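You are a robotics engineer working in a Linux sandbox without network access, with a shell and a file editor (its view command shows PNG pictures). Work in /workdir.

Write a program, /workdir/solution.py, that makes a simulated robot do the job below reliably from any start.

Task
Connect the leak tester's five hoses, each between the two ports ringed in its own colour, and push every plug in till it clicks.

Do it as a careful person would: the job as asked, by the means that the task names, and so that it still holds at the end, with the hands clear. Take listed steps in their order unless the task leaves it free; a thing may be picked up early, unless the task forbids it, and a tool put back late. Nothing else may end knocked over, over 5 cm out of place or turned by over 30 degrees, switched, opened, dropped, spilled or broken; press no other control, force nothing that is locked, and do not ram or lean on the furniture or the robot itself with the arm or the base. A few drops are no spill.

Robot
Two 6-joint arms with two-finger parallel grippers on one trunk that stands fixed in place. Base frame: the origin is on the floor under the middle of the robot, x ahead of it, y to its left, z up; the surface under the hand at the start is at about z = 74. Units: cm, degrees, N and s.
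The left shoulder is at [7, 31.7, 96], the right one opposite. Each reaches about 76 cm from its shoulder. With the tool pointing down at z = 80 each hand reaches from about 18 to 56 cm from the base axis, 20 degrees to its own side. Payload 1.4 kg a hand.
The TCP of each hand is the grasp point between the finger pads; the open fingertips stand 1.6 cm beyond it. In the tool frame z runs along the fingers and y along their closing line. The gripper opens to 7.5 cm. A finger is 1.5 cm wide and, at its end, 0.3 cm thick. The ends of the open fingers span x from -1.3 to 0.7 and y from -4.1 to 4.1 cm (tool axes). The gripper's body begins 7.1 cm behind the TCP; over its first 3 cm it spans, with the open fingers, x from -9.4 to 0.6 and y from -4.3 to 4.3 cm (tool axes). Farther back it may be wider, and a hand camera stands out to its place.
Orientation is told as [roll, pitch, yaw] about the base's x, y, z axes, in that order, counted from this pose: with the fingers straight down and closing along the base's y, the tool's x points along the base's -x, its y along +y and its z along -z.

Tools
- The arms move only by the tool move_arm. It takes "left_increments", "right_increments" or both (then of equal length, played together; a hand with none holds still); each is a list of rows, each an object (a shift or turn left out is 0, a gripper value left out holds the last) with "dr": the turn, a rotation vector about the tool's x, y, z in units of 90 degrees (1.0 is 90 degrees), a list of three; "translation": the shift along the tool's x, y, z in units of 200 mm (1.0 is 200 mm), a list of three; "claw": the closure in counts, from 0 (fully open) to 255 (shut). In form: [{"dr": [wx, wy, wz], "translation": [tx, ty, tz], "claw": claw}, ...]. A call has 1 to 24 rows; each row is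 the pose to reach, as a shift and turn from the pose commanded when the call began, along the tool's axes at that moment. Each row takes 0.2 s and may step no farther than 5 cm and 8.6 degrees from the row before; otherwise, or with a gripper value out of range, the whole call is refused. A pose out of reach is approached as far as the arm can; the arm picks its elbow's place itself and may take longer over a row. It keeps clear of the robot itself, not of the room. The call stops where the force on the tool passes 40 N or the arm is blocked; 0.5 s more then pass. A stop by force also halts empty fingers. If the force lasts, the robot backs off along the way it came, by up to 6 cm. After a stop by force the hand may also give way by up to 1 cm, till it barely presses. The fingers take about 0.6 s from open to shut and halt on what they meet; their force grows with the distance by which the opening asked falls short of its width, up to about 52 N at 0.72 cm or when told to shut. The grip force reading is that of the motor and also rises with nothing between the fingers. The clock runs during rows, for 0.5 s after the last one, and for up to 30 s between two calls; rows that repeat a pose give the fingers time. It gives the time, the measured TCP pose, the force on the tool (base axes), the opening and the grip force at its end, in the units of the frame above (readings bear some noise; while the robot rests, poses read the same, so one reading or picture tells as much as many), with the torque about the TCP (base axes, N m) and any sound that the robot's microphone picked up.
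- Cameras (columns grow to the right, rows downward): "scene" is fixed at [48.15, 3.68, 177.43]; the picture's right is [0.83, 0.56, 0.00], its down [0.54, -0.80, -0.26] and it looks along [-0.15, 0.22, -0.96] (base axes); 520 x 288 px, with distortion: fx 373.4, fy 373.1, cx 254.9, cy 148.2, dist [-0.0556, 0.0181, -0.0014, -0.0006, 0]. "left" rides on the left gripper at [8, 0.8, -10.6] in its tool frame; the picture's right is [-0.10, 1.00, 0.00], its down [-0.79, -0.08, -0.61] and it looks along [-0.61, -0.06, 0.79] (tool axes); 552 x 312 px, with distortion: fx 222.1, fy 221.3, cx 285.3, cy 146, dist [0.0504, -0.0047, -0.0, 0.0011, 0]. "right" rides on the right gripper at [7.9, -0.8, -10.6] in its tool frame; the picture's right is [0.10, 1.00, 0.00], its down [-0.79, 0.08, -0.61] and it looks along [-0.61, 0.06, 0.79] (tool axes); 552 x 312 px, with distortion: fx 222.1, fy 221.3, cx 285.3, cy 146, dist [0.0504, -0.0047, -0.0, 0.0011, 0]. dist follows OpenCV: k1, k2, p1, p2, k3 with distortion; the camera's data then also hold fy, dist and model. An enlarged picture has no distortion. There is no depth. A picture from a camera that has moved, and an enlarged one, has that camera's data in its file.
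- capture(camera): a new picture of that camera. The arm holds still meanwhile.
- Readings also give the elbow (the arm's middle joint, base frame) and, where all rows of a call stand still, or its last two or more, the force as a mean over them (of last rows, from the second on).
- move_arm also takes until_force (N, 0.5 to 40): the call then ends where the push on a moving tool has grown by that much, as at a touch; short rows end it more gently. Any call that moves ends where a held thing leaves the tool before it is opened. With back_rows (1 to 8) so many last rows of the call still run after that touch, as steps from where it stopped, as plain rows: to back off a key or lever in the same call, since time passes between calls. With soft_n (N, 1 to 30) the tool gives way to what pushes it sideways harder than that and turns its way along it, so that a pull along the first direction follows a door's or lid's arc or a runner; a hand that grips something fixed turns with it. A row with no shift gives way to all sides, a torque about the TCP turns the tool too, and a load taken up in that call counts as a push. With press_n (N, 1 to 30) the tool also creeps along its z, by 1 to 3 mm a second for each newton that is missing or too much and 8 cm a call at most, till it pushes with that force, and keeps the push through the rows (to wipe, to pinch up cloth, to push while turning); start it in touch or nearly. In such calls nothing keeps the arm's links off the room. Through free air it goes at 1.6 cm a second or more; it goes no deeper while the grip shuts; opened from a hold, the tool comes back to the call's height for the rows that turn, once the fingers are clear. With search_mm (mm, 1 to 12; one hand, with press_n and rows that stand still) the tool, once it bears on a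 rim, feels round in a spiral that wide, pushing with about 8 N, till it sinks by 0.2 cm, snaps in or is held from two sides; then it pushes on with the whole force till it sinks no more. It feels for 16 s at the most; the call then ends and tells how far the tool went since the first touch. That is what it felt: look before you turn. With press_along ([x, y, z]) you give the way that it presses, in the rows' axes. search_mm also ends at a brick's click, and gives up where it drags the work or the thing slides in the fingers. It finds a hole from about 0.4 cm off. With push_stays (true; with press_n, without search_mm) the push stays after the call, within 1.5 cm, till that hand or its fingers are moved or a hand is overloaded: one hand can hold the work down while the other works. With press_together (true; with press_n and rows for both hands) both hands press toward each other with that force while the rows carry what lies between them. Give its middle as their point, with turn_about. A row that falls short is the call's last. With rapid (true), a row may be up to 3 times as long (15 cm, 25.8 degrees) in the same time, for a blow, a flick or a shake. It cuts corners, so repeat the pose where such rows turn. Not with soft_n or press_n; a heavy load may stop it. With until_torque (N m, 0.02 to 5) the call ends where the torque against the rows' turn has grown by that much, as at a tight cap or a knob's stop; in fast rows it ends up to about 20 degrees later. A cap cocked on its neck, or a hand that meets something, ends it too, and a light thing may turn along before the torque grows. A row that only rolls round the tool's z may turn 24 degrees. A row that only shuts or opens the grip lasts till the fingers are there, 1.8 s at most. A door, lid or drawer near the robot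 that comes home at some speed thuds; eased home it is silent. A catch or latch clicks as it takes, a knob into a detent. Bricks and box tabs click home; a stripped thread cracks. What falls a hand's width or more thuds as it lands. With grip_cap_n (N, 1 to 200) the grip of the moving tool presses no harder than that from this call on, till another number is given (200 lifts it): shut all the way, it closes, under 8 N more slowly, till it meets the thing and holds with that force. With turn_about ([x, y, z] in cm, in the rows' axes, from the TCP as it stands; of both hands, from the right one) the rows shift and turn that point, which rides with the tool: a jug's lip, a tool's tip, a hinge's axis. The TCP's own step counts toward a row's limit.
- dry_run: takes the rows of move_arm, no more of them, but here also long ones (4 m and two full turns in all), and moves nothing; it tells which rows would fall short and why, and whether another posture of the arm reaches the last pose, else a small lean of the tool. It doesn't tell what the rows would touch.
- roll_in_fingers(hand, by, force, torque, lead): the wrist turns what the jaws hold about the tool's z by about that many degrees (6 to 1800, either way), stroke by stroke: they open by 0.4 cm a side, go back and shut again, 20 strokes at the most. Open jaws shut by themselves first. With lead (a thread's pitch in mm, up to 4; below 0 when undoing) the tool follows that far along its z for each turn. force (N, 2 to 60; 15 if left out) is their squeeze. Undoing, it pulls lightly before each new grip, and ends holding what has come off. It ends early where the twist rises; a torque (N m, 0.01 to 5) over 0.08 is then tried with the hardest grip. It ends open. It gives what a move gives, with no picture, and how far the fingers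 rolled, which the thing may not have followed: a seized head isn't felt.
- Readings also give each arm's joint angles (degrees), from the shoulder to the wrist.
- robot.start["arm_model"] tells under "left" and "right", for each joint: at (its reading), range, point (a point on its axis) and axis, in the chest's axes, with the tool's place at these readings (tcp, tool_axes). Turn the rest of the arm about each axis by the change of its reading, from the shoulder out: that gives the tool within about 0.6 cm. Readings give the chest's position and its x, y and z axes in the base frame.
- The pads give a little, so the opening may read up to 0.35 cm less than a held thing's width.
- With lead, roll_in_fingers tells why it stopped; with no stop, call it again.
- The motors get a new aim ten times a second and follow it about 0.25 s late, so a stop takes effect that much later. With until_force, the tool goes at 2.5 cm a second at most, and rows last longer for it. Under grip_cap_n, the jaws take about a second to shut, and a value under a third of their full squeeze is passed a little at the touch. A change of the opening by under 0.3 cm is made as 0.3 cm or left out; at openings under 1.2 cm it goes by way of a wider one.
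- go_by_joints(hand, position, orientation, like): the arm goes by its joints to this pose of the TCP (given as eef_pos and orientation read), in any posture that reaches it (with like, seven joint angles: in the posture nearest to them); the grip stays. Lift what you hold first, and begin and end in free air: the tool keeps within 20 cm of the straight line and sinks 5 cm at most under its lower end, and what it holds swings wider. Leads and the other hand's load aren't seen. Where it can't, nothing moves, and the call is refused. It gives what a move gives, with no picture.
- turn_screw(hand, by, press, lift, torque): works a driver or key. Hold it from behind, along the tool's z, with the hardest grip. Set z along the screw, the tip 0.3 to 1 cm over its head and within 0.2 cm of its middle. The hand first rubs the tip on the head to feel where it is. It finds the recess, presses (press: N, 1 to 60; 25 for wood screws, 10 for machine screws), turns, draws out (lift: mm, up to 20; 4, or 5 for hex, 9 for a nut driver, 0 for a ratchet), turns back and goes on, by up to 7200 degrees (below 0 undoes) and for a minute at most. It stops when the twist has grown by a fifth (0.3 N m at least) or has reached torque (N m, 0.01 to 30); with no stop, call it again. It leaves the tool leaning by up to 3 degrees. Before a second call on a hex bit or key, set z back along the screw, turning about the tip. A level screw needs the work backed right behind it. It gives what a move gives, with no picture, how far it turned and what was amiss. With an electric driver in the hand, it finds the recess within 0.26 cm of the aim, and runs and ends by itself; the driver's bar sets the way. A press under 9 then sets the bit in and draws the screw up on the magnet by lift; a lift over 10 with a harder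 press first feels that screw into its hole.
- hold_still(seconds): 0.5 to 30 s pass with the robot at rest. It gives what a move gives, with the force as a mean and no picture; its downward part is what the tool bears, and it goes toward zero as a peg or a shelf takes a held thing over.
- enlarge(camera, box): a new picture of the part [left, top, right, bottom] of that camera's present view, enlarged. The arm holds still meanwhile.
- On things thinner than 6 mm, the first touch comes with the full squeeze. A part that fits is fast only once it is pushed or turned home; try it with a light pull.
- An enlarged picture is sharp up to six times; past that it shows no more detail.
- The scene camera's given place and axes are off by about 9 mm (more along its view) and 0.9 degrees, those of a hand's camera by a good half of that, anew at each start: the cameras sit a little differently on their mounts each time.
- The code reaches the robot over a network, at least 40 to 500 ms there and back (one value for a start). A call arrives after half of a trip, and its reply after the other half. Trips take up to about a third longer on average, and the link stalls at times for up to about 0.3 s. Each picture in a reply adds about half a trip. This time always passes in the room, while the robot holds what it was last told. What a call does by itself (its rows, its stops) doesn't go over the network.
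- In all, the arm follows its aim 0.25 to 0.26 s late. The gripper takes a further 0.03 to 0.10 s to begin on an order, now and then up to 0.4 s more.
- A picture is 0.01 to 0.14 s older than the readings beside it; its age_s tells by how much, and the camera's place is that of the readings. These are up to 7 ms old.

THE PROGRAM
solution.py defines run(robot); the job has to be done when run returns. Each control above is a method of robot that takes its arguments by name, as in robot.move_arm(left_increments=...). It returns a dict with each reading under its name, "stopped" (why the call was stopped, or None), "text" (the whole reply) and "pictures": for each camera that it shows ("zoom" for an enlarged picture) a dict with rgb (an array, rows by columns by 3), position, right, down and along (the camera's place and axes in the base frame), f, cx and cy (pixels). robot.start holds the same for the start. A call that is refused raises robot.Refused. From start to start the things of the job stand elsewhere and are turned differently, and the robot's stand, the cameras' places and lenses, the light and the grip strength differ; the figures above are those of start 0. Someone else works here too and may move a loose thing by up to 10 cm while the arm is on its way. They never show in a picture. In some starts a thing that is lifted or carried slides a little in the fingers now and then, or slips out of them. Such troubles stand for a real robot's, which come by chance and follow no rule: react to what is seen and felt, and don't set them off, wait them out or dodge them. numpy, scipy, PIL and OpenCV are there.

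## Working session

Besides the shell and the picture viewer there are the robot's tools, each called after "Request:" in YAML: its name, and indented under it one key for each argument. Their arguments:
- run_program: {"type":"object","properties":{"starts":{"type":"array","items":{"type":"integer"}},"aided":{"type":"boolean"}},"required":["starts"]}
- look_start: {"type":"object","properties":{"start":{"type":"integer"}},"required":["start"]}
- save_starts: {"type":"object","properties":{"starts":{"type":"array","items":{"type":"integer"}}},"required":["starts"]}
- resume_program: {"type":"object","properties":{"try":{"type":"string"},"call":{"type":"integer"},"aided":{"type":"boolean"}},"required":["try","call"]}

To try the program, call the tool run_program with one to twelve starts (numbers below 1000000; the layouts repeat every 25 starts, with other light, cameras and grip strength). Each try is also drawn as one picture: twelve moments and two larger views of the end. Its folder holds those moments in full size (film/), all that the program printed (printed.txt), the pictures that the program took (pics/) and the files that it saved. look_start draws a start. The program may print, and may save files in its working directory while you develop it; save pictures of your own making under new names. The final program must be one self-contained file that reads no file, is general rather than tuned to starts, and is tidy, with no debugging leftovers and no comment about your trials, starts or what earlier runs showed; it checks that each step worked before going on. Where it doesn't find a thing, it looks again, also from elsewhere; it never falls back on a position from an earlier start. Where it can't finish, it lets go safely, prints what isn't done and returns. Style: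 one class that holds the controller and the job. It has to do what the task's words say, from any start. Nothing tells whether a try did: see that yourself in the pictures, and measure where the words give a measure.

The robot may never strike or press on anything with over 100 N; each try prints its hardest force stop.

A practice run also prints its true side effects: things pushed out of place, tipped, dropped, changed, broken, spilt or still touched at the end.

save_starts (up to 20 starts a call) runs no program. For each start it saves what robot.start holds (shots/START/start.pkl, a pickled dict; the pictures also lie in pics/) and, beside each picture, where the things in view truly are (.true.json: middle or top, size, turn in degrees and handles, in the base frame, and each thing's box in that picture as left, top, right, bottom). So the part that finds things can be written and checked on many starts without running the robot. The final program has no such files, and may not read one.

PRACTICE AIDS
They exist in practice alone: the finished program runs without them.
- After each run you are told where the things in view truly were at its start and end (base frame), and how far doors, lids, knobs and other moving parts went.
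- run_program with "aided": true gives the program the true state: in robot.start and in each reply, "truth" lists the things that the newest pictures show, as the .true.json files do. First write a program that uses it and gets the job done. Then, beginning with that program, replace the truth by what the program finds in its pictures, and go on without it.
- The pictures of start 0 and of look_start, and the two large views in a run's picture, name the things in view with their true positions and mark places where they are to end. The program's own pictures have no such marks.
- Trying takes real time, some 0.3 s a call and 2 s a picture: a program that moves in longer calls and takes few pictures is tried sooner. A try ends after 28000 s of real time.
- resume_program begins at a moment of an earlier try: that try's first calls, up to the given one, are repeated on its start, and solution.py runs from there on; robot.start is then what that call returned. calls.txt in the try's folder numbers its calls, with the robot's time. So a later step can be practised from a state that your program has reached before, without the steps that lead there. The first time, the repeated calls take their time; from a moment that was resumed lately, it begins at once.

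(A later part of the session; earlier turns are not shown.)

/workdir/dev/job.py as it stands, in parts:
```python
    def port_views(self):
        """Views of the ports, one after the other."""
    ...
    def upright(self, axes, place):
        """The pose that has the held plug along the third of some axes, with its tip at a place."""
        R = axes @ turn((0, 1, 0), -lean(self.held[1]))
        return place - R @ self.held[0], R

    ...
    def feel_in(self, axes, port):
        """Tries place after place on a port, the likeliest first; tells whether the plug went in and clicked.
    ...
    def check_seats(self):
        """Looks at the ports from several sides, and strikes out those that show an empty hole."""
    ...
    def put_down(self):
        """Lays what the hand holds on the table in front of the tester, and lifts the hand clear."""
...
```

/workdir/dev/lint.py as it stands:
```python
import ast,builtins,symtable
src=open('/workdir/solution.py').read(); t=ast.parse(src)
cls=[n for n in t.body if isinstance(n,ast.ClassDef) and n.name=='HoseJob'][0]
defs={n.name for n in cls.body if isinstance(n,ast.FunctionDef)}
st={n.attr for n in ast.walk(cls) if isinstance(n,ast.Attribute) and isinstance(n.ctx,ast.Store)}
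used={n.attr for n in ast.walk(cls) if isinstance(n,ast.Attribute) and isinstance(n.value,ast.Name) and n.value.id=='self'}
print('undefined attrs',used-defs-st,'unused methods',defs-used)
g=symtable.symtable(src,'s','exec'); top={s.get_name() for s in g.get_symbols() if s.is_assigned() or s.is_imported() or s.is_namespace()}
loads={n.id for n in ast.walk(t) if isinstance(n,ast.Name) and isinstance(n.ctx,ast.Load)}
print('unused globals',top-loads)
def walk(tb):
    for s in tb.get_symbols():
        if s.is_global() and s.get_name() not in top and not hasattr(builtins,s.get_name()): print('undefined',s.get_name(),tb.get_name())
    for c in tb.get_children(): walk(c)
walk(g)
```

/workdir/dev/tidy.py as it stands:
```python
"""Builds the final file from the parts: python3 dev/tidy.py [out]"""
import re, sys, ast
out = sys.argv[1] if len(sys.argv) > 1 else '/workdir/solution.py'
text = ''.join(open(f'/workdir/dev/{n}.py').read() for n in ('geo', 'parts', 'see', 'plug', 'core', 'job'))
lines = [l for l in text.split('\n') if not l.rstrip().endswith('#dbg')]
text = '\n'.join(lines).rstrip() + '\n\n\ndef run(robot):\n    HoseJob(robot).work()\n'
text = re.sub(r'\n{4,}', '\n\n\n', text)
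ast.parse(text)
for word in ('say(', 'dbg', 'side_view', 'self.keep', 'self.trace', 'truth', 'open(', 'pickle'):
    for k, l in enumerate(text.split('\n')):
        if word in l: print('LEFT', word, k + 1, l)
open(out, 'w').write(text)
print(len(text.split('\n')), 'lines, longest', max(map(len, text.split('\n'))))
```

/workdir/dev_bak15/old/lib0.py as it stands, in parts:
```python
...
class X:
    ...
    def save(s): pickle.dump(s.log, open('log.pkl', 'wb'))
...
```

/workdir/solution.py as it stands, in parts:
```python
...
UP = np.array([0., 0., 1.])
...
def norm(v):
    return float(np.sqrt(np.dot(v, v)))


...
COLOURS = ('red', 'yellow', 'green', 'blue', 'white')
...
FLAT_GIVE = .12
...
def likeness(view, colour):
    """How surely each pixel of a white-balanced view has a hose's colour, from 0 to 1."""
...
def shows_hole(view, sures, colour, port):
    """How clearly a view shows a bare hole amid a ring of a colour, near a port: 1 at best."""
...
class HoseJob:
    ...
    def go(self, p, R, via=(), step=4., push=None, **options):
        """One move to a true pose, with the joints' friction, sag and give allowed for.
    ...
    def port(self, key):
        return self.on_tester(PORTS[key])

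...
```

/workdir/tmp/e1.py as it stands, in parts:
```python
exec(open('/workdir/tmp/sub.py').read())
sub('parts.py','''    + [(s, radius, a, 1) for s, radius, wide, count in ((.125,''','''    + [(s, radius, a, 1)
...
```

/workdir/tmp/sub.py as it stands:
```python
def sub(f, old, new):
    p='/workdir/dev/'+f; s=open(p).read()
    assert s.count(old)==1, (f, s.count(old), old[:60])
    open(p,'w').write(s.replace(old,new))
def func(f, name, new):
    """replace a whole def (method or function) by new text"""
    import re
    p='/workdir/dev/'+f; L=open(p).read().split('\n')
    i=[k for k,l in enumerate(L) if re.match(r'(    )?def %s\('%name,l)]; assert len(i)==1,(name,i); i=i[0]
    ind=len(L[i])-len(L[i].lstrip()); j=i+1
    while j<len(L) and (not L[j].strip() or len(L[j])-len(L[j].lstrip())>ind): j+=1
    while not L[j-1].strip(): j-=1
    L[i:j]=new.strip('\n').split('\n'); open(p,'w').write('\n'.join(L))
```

```bash
cd /workdir; cmp solution.py tmp/solution_v2.py && echo restored; for s in 1013 1014 1015; do tail -14 runs/044_start$s/calls.txt | awk '{printf "%s:%s:%s ", $1,$2,$4}'; echo; done; echo; awk '$4=="go_by_joints"||$4=="enlarge"||$4=="dry_run"{printf "%s:%s:%s ", $1,$2,substr($4,1,3)}' runs/044_start1012/calls.txt; echo; ls runs/044_start1012/pics | grep png | tr '\n' ' '
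```

```text
restored
497:861.6:move_arm 498:869.2:move_arm 499:870.1:go_by_joints 500:872.9:move_arm 501:873.1:enlarge 502:875.8:move_arm 503:876.0:enlarge 504:880.1:move_arm 505:880.3:enlarge 506:884.4:move_arm 507:884.6:enlarge 508:889.7:move_arm 509:889.9:enlarge 510:892.4:move_arm 
540:949.2:move_arm 541:950.1:go_by_joints 542:952.2:move_arm 543:958.0:move_arm 544:959.0:go_by_joints 545:961.7:move_arm 546:961.9:enlarge 547:964.6:move_arm 548:964.8:enlarge 549:968.8:move_arm 550:969.1:enlarge 551:974.4:move_arm 552:974.6:enlarge 553:977.5:move_arm 
526:969.9:move_arm 527:977.5:move_arm 528:978.6:go_by_joints 529:981.7:move_arm 530:982.0:enlarge 531:985.0:move_arm 532:985.4:enlarge 533:989.6:move_arm 534:990.0:enlarge 535:994.3:move_arm 536:994.7:enlarge 537:1000.2:move_arm 538:1000.5:enlarge 539:1003.4:move_arm 

1:0.9:go_ 3:4.9:go_ 5:10.6:go_ 7:13.8:enl 9:16.1:enl 11:18.6:enl 13:21.8:enl 15:24.8:enl 17:28.0:enl 19:31.2:enl 21:34.0:enl 23:36.8:enl 25:39.8:enl 27:42.6:enl 29:46.1:enl 31:49.3:enl 32:50.6:go_ 34:53.2:enl 36:56.1:enl 38:59.0:enl 40:62.4:enl 42:65.7:enl 45:73.2:enl 54:91.0:enl 61:106.1:enl 62:107.5:dry 65:112.2:enl 74:128.5:go_ 76:133.4:enl 79:141.9:enl 81:147.8:enl 93:172.5:enl 94:173.2:dry 95:173.6:dry 96:174.0:dry 97:174.3:dry 98:174.7:dry 99:175.0:dry 100:175.4:dry 102:179.2:enl 115:201.7:go_ 117:204.9:enl 119:207.6:enl 121:210.3:enl 123:214.3:enl 125:217.7:enl 127:222.8:enl 133:235.7:enl 140:250.9:enl 141:251.6:dry 144:256.5:enl 164:290.9:go_ 167:295.9:go_ 170:306.6:go_ 172:312.4:enl 175:320.3:enl 177:325.6:enl 189:348.5:enl 191:352.9:enl 212:391.6:go_ 214:394.4:enl 216:397.2:enl 218:399.9:enl 220:403.8:enl 222:407.7:enl 224:413.7:enl 231:427.2:enl 238:440.9:enl 239:441.7:dry 241:445.7:enl 253:467.2:go_ 256:472.3:go_ 259:483.3:go_ 261:489.4:enl 264:497.3:enl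 266:502.4:enl 281:530.7:enl 282:531.4:dry 284:535.6:enl 298:562.7:go_ 300:566.2:enl 302:568.9:enl 304:571.5:enl 306:575.1:enl 308:578.5:enl 310:583.2:enl 316:596.1:enl 323:611.3:enl 324:612.1:dry 327:617.2:enl 337:640.0:go_ 339:644.7:enl 342:652.9:enl 344:658.5:enl 356:681.3:enl 357:682.1:dry 359:686.0:enl 372:712.5:go_ 374:715.4:enl 376:718.1:enl 378:720.6:enl 380:723.7:enl 382:727.5:enl 384:730.4:enl 386:734.0:enl 389:742.1:enl 396:756.0:enl 403:771.3:enl 404:772.0:dry 407:777.1:enl 423:808.3:go_ 426:813.7:go_ 429:824.5:go_ 431:830.1:enl 433:836.3:enl 435:842.0:enl 448:864.2:enl 449:865.0:dry 451:868.6:enl 463:893.6:go_ 465:896.9:enl 467:900.2:enl 469:904.9:enl 471:910.8:enl 
000_left.png 000_right.png 000_scene.png 008_zoom.png 011_zoom.png 013_zoom.png 016_zoom.png 018_zoom.png 021_zoom.png 023_zoom.png 026_zoom.png 028_zoom.png 031_zoom.png 033_zoom.png 036_zoom.png 038_zoom.png 042_zoom.png 044_zoom.png 047_zoom.png 049_zoom.png 052_zoom.png 056_zoom.png 068_zoom.png 077_zoom.png 082_zoom.png 096_zoom.png 100_zoom.png 103_zoom.png 117_zoom.png 127_zoom.png 144_zoom.png 147_zoom.png 149_zoom.png 151_zoom.png 154_zoom.png 156_zoom.png 163_zoom.png 171_zoom.png 175_zoom.png 207_zoom.png 210_zoom.png 213_zoom.png 226_zoom.png 228_zoom.png 253_zoom.png 255_zoom.png 257_zoom.png 259_zoom.png 261_zoom.png 264_zoom.png 271_zoom.png 279_zoom.png 282_zoom.png 304_zoom.png 307_zoom.png 309_zoom.png 325_zoom.png 328_zoom.png 345_zoom.png 347_zoom.png 349_zoom.png 351_zoom.png 354_zoom.png 356_zoom.png 362_zoom.png 370_zoom.png 374_zoom.png 387_zoom.png 390_zoom.png 392_zoom.png 405_zoom.png 408_zoom.png 424_zoom.png 426_zoom.png 428_zoom.png 430_zoom.png 432_zoom.png 434_zoom.png 436_zoom.png 439_zoom.png 447_zoom.png 454_zoom.png 458_zoom.png 483_zoom.png 485_zoom.png 488_zoom.png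 501_zoom.png 504_zoom.png 519_zoom.png 521_zoom.png 523_zoom.png 525_zoom.png 
```

```bash
cd /workdir; python3 - <<'E'
from PIL import Image, ImageDraw
names=[424,426,428,430,454,458,501,504,519,521,523,525]
ims=[Image.open(f'runs/044_start1012/pics/{n:03d}_zoom.png').convert('RGB') for n in names]
print(ims[0].size)
W,H=640,362
S=Image.new('RGB',(W*3,H*4))
for k,(n,im) in enumerate(zip(names,ims)):
    im=im.resize((W,H),Image.LANCZOS); ImageDraw.Draw(im).text((4,4),str(n),fill='red'); S.paste(im,(k%3*W,k//3*H))
S.save('tmp/s1012_yellow.png')
E
```

```text
(552, 315)
```

View /workdir/tmp/s1012_yellow.png

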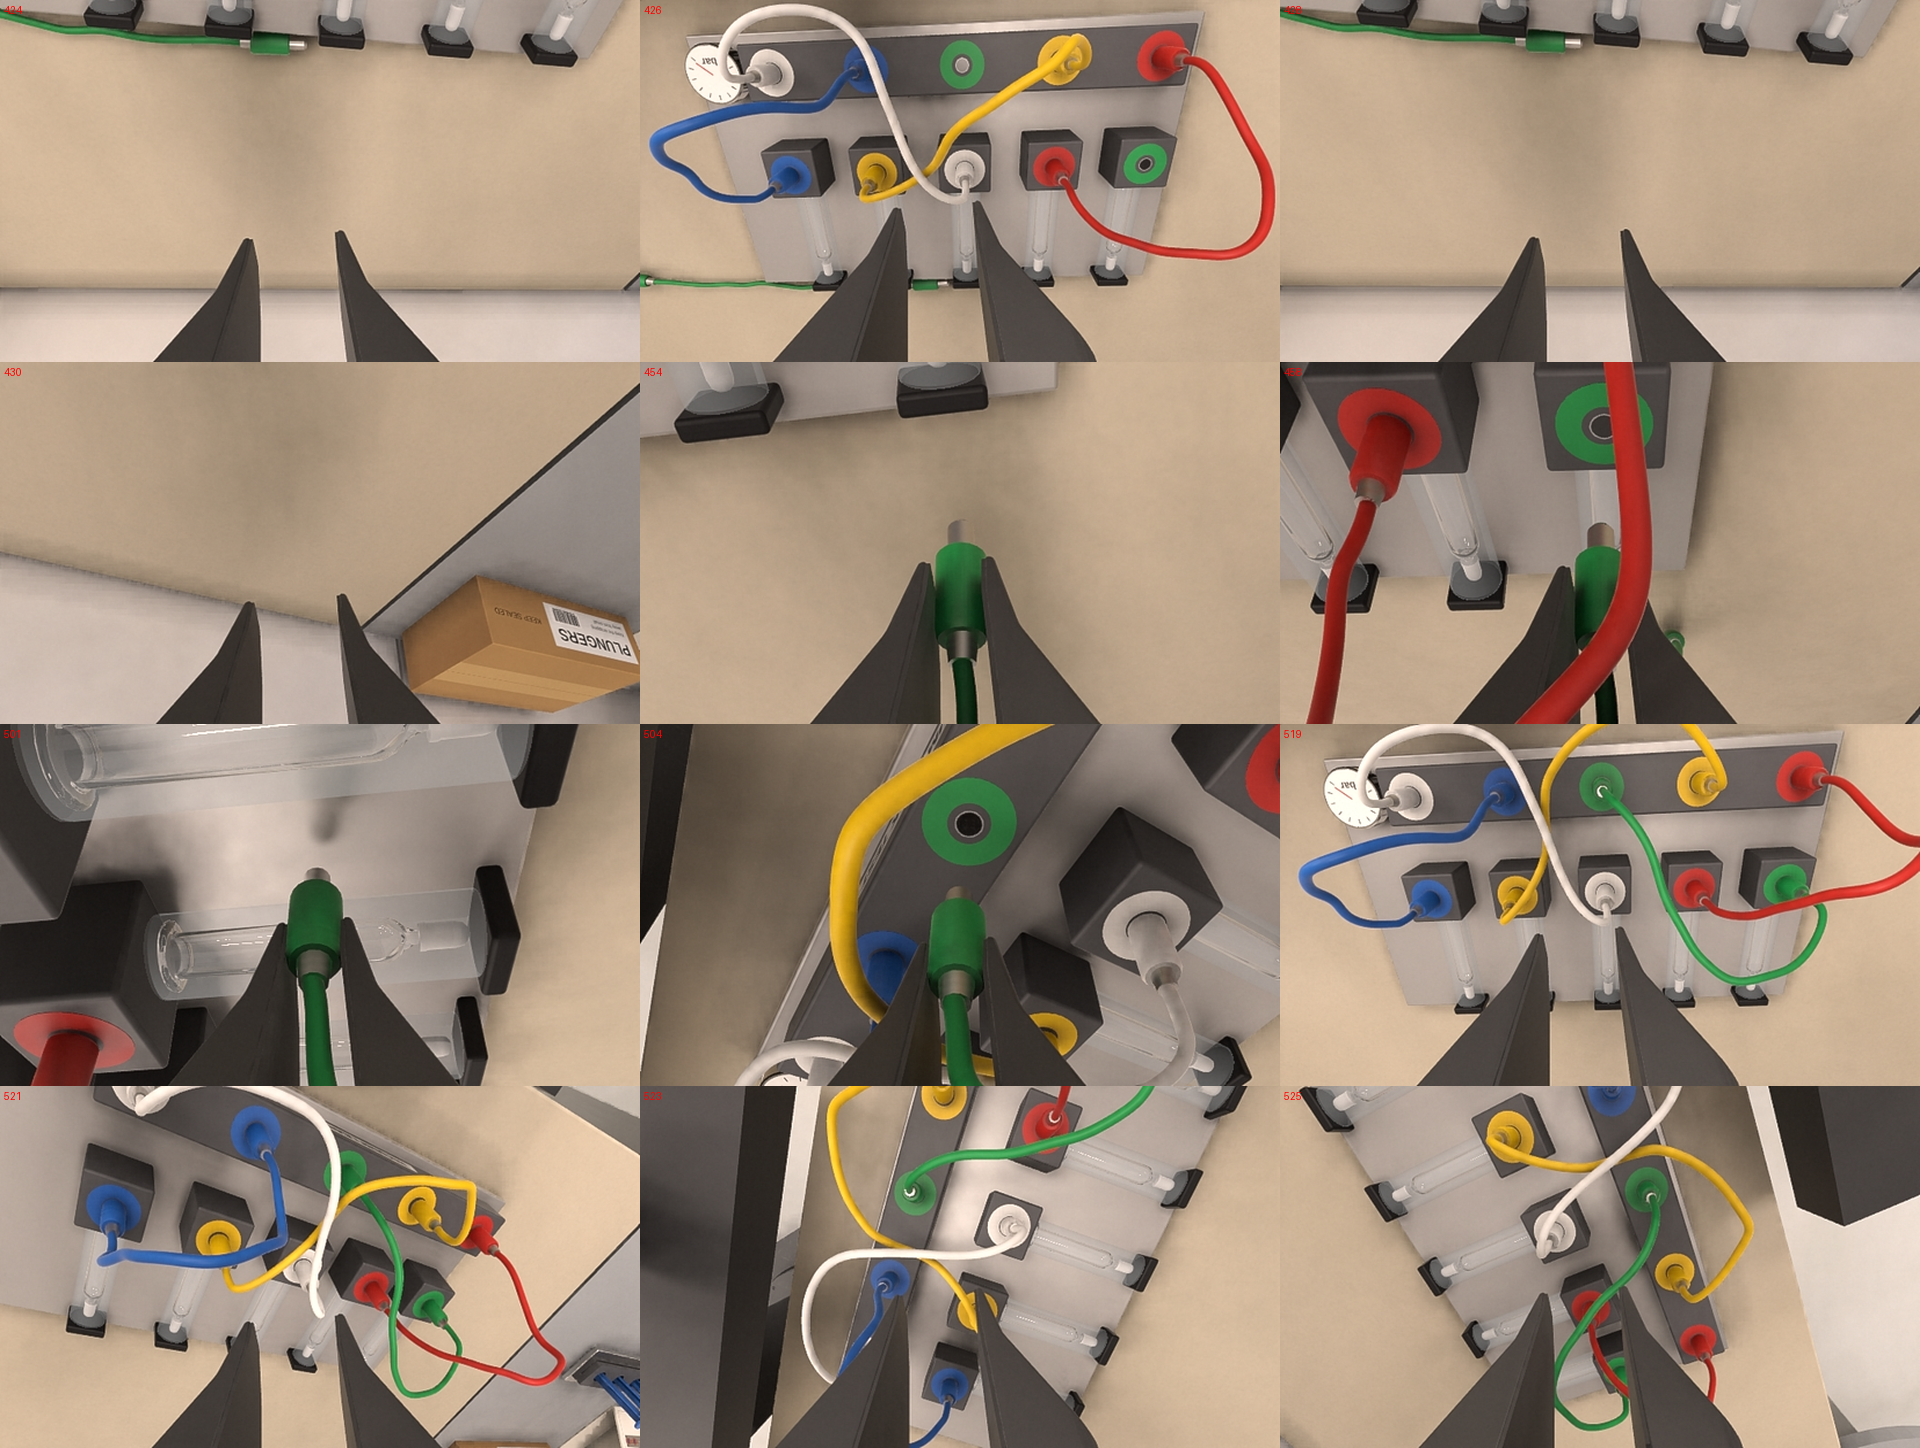

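```bash
cd /workdir; grep -n "def press_home" -A26 dev/job.py; grep -n "def check_seats" -A16 dev/job.py
```

```text
755:    def press_home(self, axes, touch, port, gauged):
756-        """Pushes ever harder while the tip seems to go in, until it clicks; gives the depth it had under a medium push.
757-
758-        Once the hold is gauged by touch, a tip that stays level with the port is known to be beside the hole.
759-        """
760-        place, depths = touch, []
761-        for force in (7, 14, 21, 26, 31):
762-            try:
763-                self.go(*self.upright(axes, np.r_[touch[:2], place[2]]), step=.8, push=(-force * UP, touch))
764-            except RuntimeError:
765-                if 'snap' not in self.heard:
766-                    raise
767-            place = self.p + self.R @ self.held[0]
768-            depths.append(port[2] - place[2] - FLAT_GIVE)
769-            say('push', force, place - port, 'snap' in self.heard, self.reply[self.side + '_ft_force'])  #dbg
770-            beside = (depths[-1] > 2 or force == 14 and gauged and depths[1] < .25
771-                      or force == 21 and depths[2] - depths[0] < (.25 if depths[2] > .5 else .5))
772-            if 'snap' in self.heard or beside or norm((place - touch)[:2]) > .9:
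773-                break
774-        if not self.reply['stopped']:
775-            self.go(*self.upright(axes, np.r_[touch[:2], place[2] + .15]), step=1.5)
776-        return depths[:2][-1]
777-
778-    def feel_in(self, axes, port):
779-        """Tries place after place on a port, the likeliest first; tells whether the plug went in and clicked.
780-
781-        The tip's distance from the camera is known least well; the height at which a miss rests puts that right.
942:    def check_seats(self):
943-        """Looks at the ports from several sides, and strikes out those that show an empty hole."""
944-        least = .65 if 'pop' in self.heard else .72
945-        self.heard.discard('pop')
946-        for view in self.port_views():
947-            sures = {colour: likeness(view, colour) for colour in COLOURS}
948-            holes = {key: shows_hole(view, sures, colour, self.port(key))
949-                     for (_, colour), key in self.ports.items() if key in self.seated}
950-            say('seats', [(k, round(float(h), 2)) for k, h in holes.items() if h > .5])  #dbg
951-            self.seated = {key for key in holes if holes[key] < least}
952-
953-    def put_down(self):
954-        """Lays what the hand holds on the table in front of the tester, and lifts the hand clear."""
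955-        if self.opening < SLEEVE_GRIP[0]:
956-            self.held = None
957-        if self.tester_local(self.p)[0] < 11:
958-            if not self.held:
```

```bash
cd /workdir; python3 - <<'E'
import glob,re,collections
import numpy as np
rows=[]
for f in sorted(glob.glob('runs/04[0-2]_*/log.txt')):
    L=open(f).read().split('\n')
    for i,l in enumerate(L):
        if l.startswith('push') and 'True' in l:
            force=int(l.split()[1]); fz=float(re.findall(r'-?[\d.]+',l.split('True')[1])[-1])
            nxt=[m for m in L[i+1:i+4] if m.startswith('  .') and ' F [' in m]
            if nxt:
                F=eval(re.search(r' F (\[.*?\])',nxt[0]).group(1))
                rows.append((force,fz,F[2],f))
print(len(rows), collections.Counter(r[0] for r in rows))
for force in (7,14,21,26,31):
    a=np.array([r[1:3] for r in rows if r[0]==force])
    if len(a): print(force,len(a),'Fz at snap',np.percentile(a[:,0],[0,5,50,95,100]).round(1),'after easing',np.percentile(a[:,1],[0,5,50,95,100]).round(1))
E
```

```text
234 Counter({21: 198, 26: 24, 31: 12})
21 198 Fz at snap [ 2.6 11.1 15.6 19.1 20.3] after easing [-6.9 -4.7 -1.3  2.6 14.9]
26 24 Fz at snap [17.5 17.9 20.  23.7 23.9] after easing [-6.  -5.  -2.6  1.   1.5]
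31 12 Fz at snap [ 0.2  1.  26.2 28.7 28.8] after easing [-3.5 -3.1  0.8  5.1  7.6]
```

```bash
cd /workdir; python3 - <<'E'
exec(open('/workdir/tmp/sub.py').read())
import os; os.chdir('/workdir/dev')
s=open('job.py').read()
old=s[s.index("    def press_home(self"):s.index("    def feel_in(self")]
new='''    def push_down(self, axes, touch, height, force):
        """Pushes the tip down from a height over the place where it touched; gives where it is then."""
        try:
            self.go(*self.upright(axes, np.r_[touch[:2], height]), step=.8, push=(-force * UP, touch))
        except RuntimeError:
            if 'snap' not in self.heard:
                raise
        return self.p + self.R @ self.held[0]

    def press_home(self, axes, touch, port, gauged):
        """Pushes ever harder while the tip seems to go in, until it clicks; gives the depth it had under a medium push.

        Once the hold is gauged by touch, a tip that stays level with the port is known to be beside the hole.
        The click comes just short of the bottom, so one more push follows it.
        """
        place, depths = touch, []
        for force in (7, 14, 21, 26, 31):
            place = self.push_down(axes, touch, place[2], force)
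            depths.append(port[2] - place[2] - FLAT_GIVE)
            say('push', force, place - port, 'snap' in self.heard, self.reply[self.side + '_ft_force'])  #dbg
            beside = (depths[-1] > 2 or force == 14 and gauged and depths[1] < .25
                      or force == 21 and depths[2] - depths[0] < (.25 if depths[2] > .5 else .5))
            if 'snap' in self.heard or beside or norm((place - touch)[:2]) > .9:
                break
        if 'snap' in self.heard:
            place = self.push_down(axes, touch, place[2], 21)
        if not self.reply['stopped']:
            self.go(*self.upright(axes, np.r_[touch[:2], place[2] + .15]), step=1.5)
        return depths[:2][-1]

'''
s=s.replace(old,new)
old=s[s.index("    def check_seats(self"):s.index("    def put_down(self")]
new='''    def check_seats(self):
        """Looks at the ports from several sides, and strikes out those that show an empty hole."""
        popped, before = 'pop' in self.heard, self.seated
        self.heard.discard('pop')
        for view in self.port_views():
            sures = {colour: likeness(view, colour) for colour in COLOURS}
            holes = {key: shows_hole(view, sures, colour, self.port(key))
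                     for (_, colour), key in self.ports.items() if key in self.seated}
            say('seats', [(k, round(float(h), 2)) for k, h in holes.items() if h > .5])  #dbg
            self.seated = {key for key in holes if holes[key] < (.65 if popped else .72)}
        if popped and self.seated == before:
            print('A plug was heard to pop, yet no port shows empty: one may sit loose.')

'''
s=s.replace(old,new)
open('job.py','w').write(s)
E
python3 dev/tidy.py; python3 dev/lint.py; diff tmp/solution_v2.py solution.py; cp solution.py tmp/solution_v3.py; cp -r dev dev_bak16; grep -nE "say\(|open\(|pickle|#dbg|truth|trial" solution.py | head
```

```text
2048 lines, longest 138
undefined attrs set() unused methods {'work', '__init__'}
unused globals {'run'}
1762a1763,1771
>     def push_down(self, axes, touch, height, force):
>         """Pushes the tip down from a height over the place where it touched; gives where it is then."""
>         try:
>             self.go(*self.upright(axes, np.r_[touch[:2], height]), step=.8, push=(-force * UP, touch))
>         except RuntimeError:
>             if 'snap' not in self.heard:
>                 raise
>         return self.p + self.R @ self.held[0]
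> 
1766a1776
>         The click comes just short of the bottom, so one more push follows it.
1770,1775c1780
<             try:
<                 self.go(*self.upright(axes, np.r_[touch[:2], place[2]]), step=.8, push=(-force * UP, touch))
<             except RuntimeError:
<                 if 'snap' not in self.heard:
<                     raise
<             place = self.p + self.R @ self.held[0]
---
>             place = self.push_down(axes, touch, place[2], force)
1780a1786,1787
>         if 'snap' in self.heard:
>             place = self.push_down(axes, touch, place[2], 21)
1945c1952
<         least = .65 if 'pop' in self.heard else .72
---
>         popped, before = 'pop' in self.heard, self.seated
1951c1958,1960
<             self.seated = {key for key in holes if holes[key] < least}
---
>             self.seated = {key for key in holes if holes[key] < (.65 if popped else .72)}
>         if popped and self.seated == before:
>             print('A plug was heard to pop, yet no port shows empty: one may sit loose.')
663:    scores, tips = max(map(scored, midlines), key=lambda trial: trial[0].max())
1437:        trials = [(effort, place, way, self.plan_pinch(place, way)) for effort, place, way in options]
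1438:        trials = [(effort + pinch[0], place, way, *pinch[1:]) for effort, place, way, pinch in trials if pinch]
1439:        if not trials:
1442:        _, place, way, p, R = min(trials, key=lambda trial: trial[0])
1526:        trials = [(effort, place, way, self.plan_grasp(place, way, 1))
1528:        trials = [trial for trial in trials if trial[3]]
1529:        if not trials:
1531:        return min(trials, key=lambda trial: trial[0] + trial[3].cost)[1:]
```

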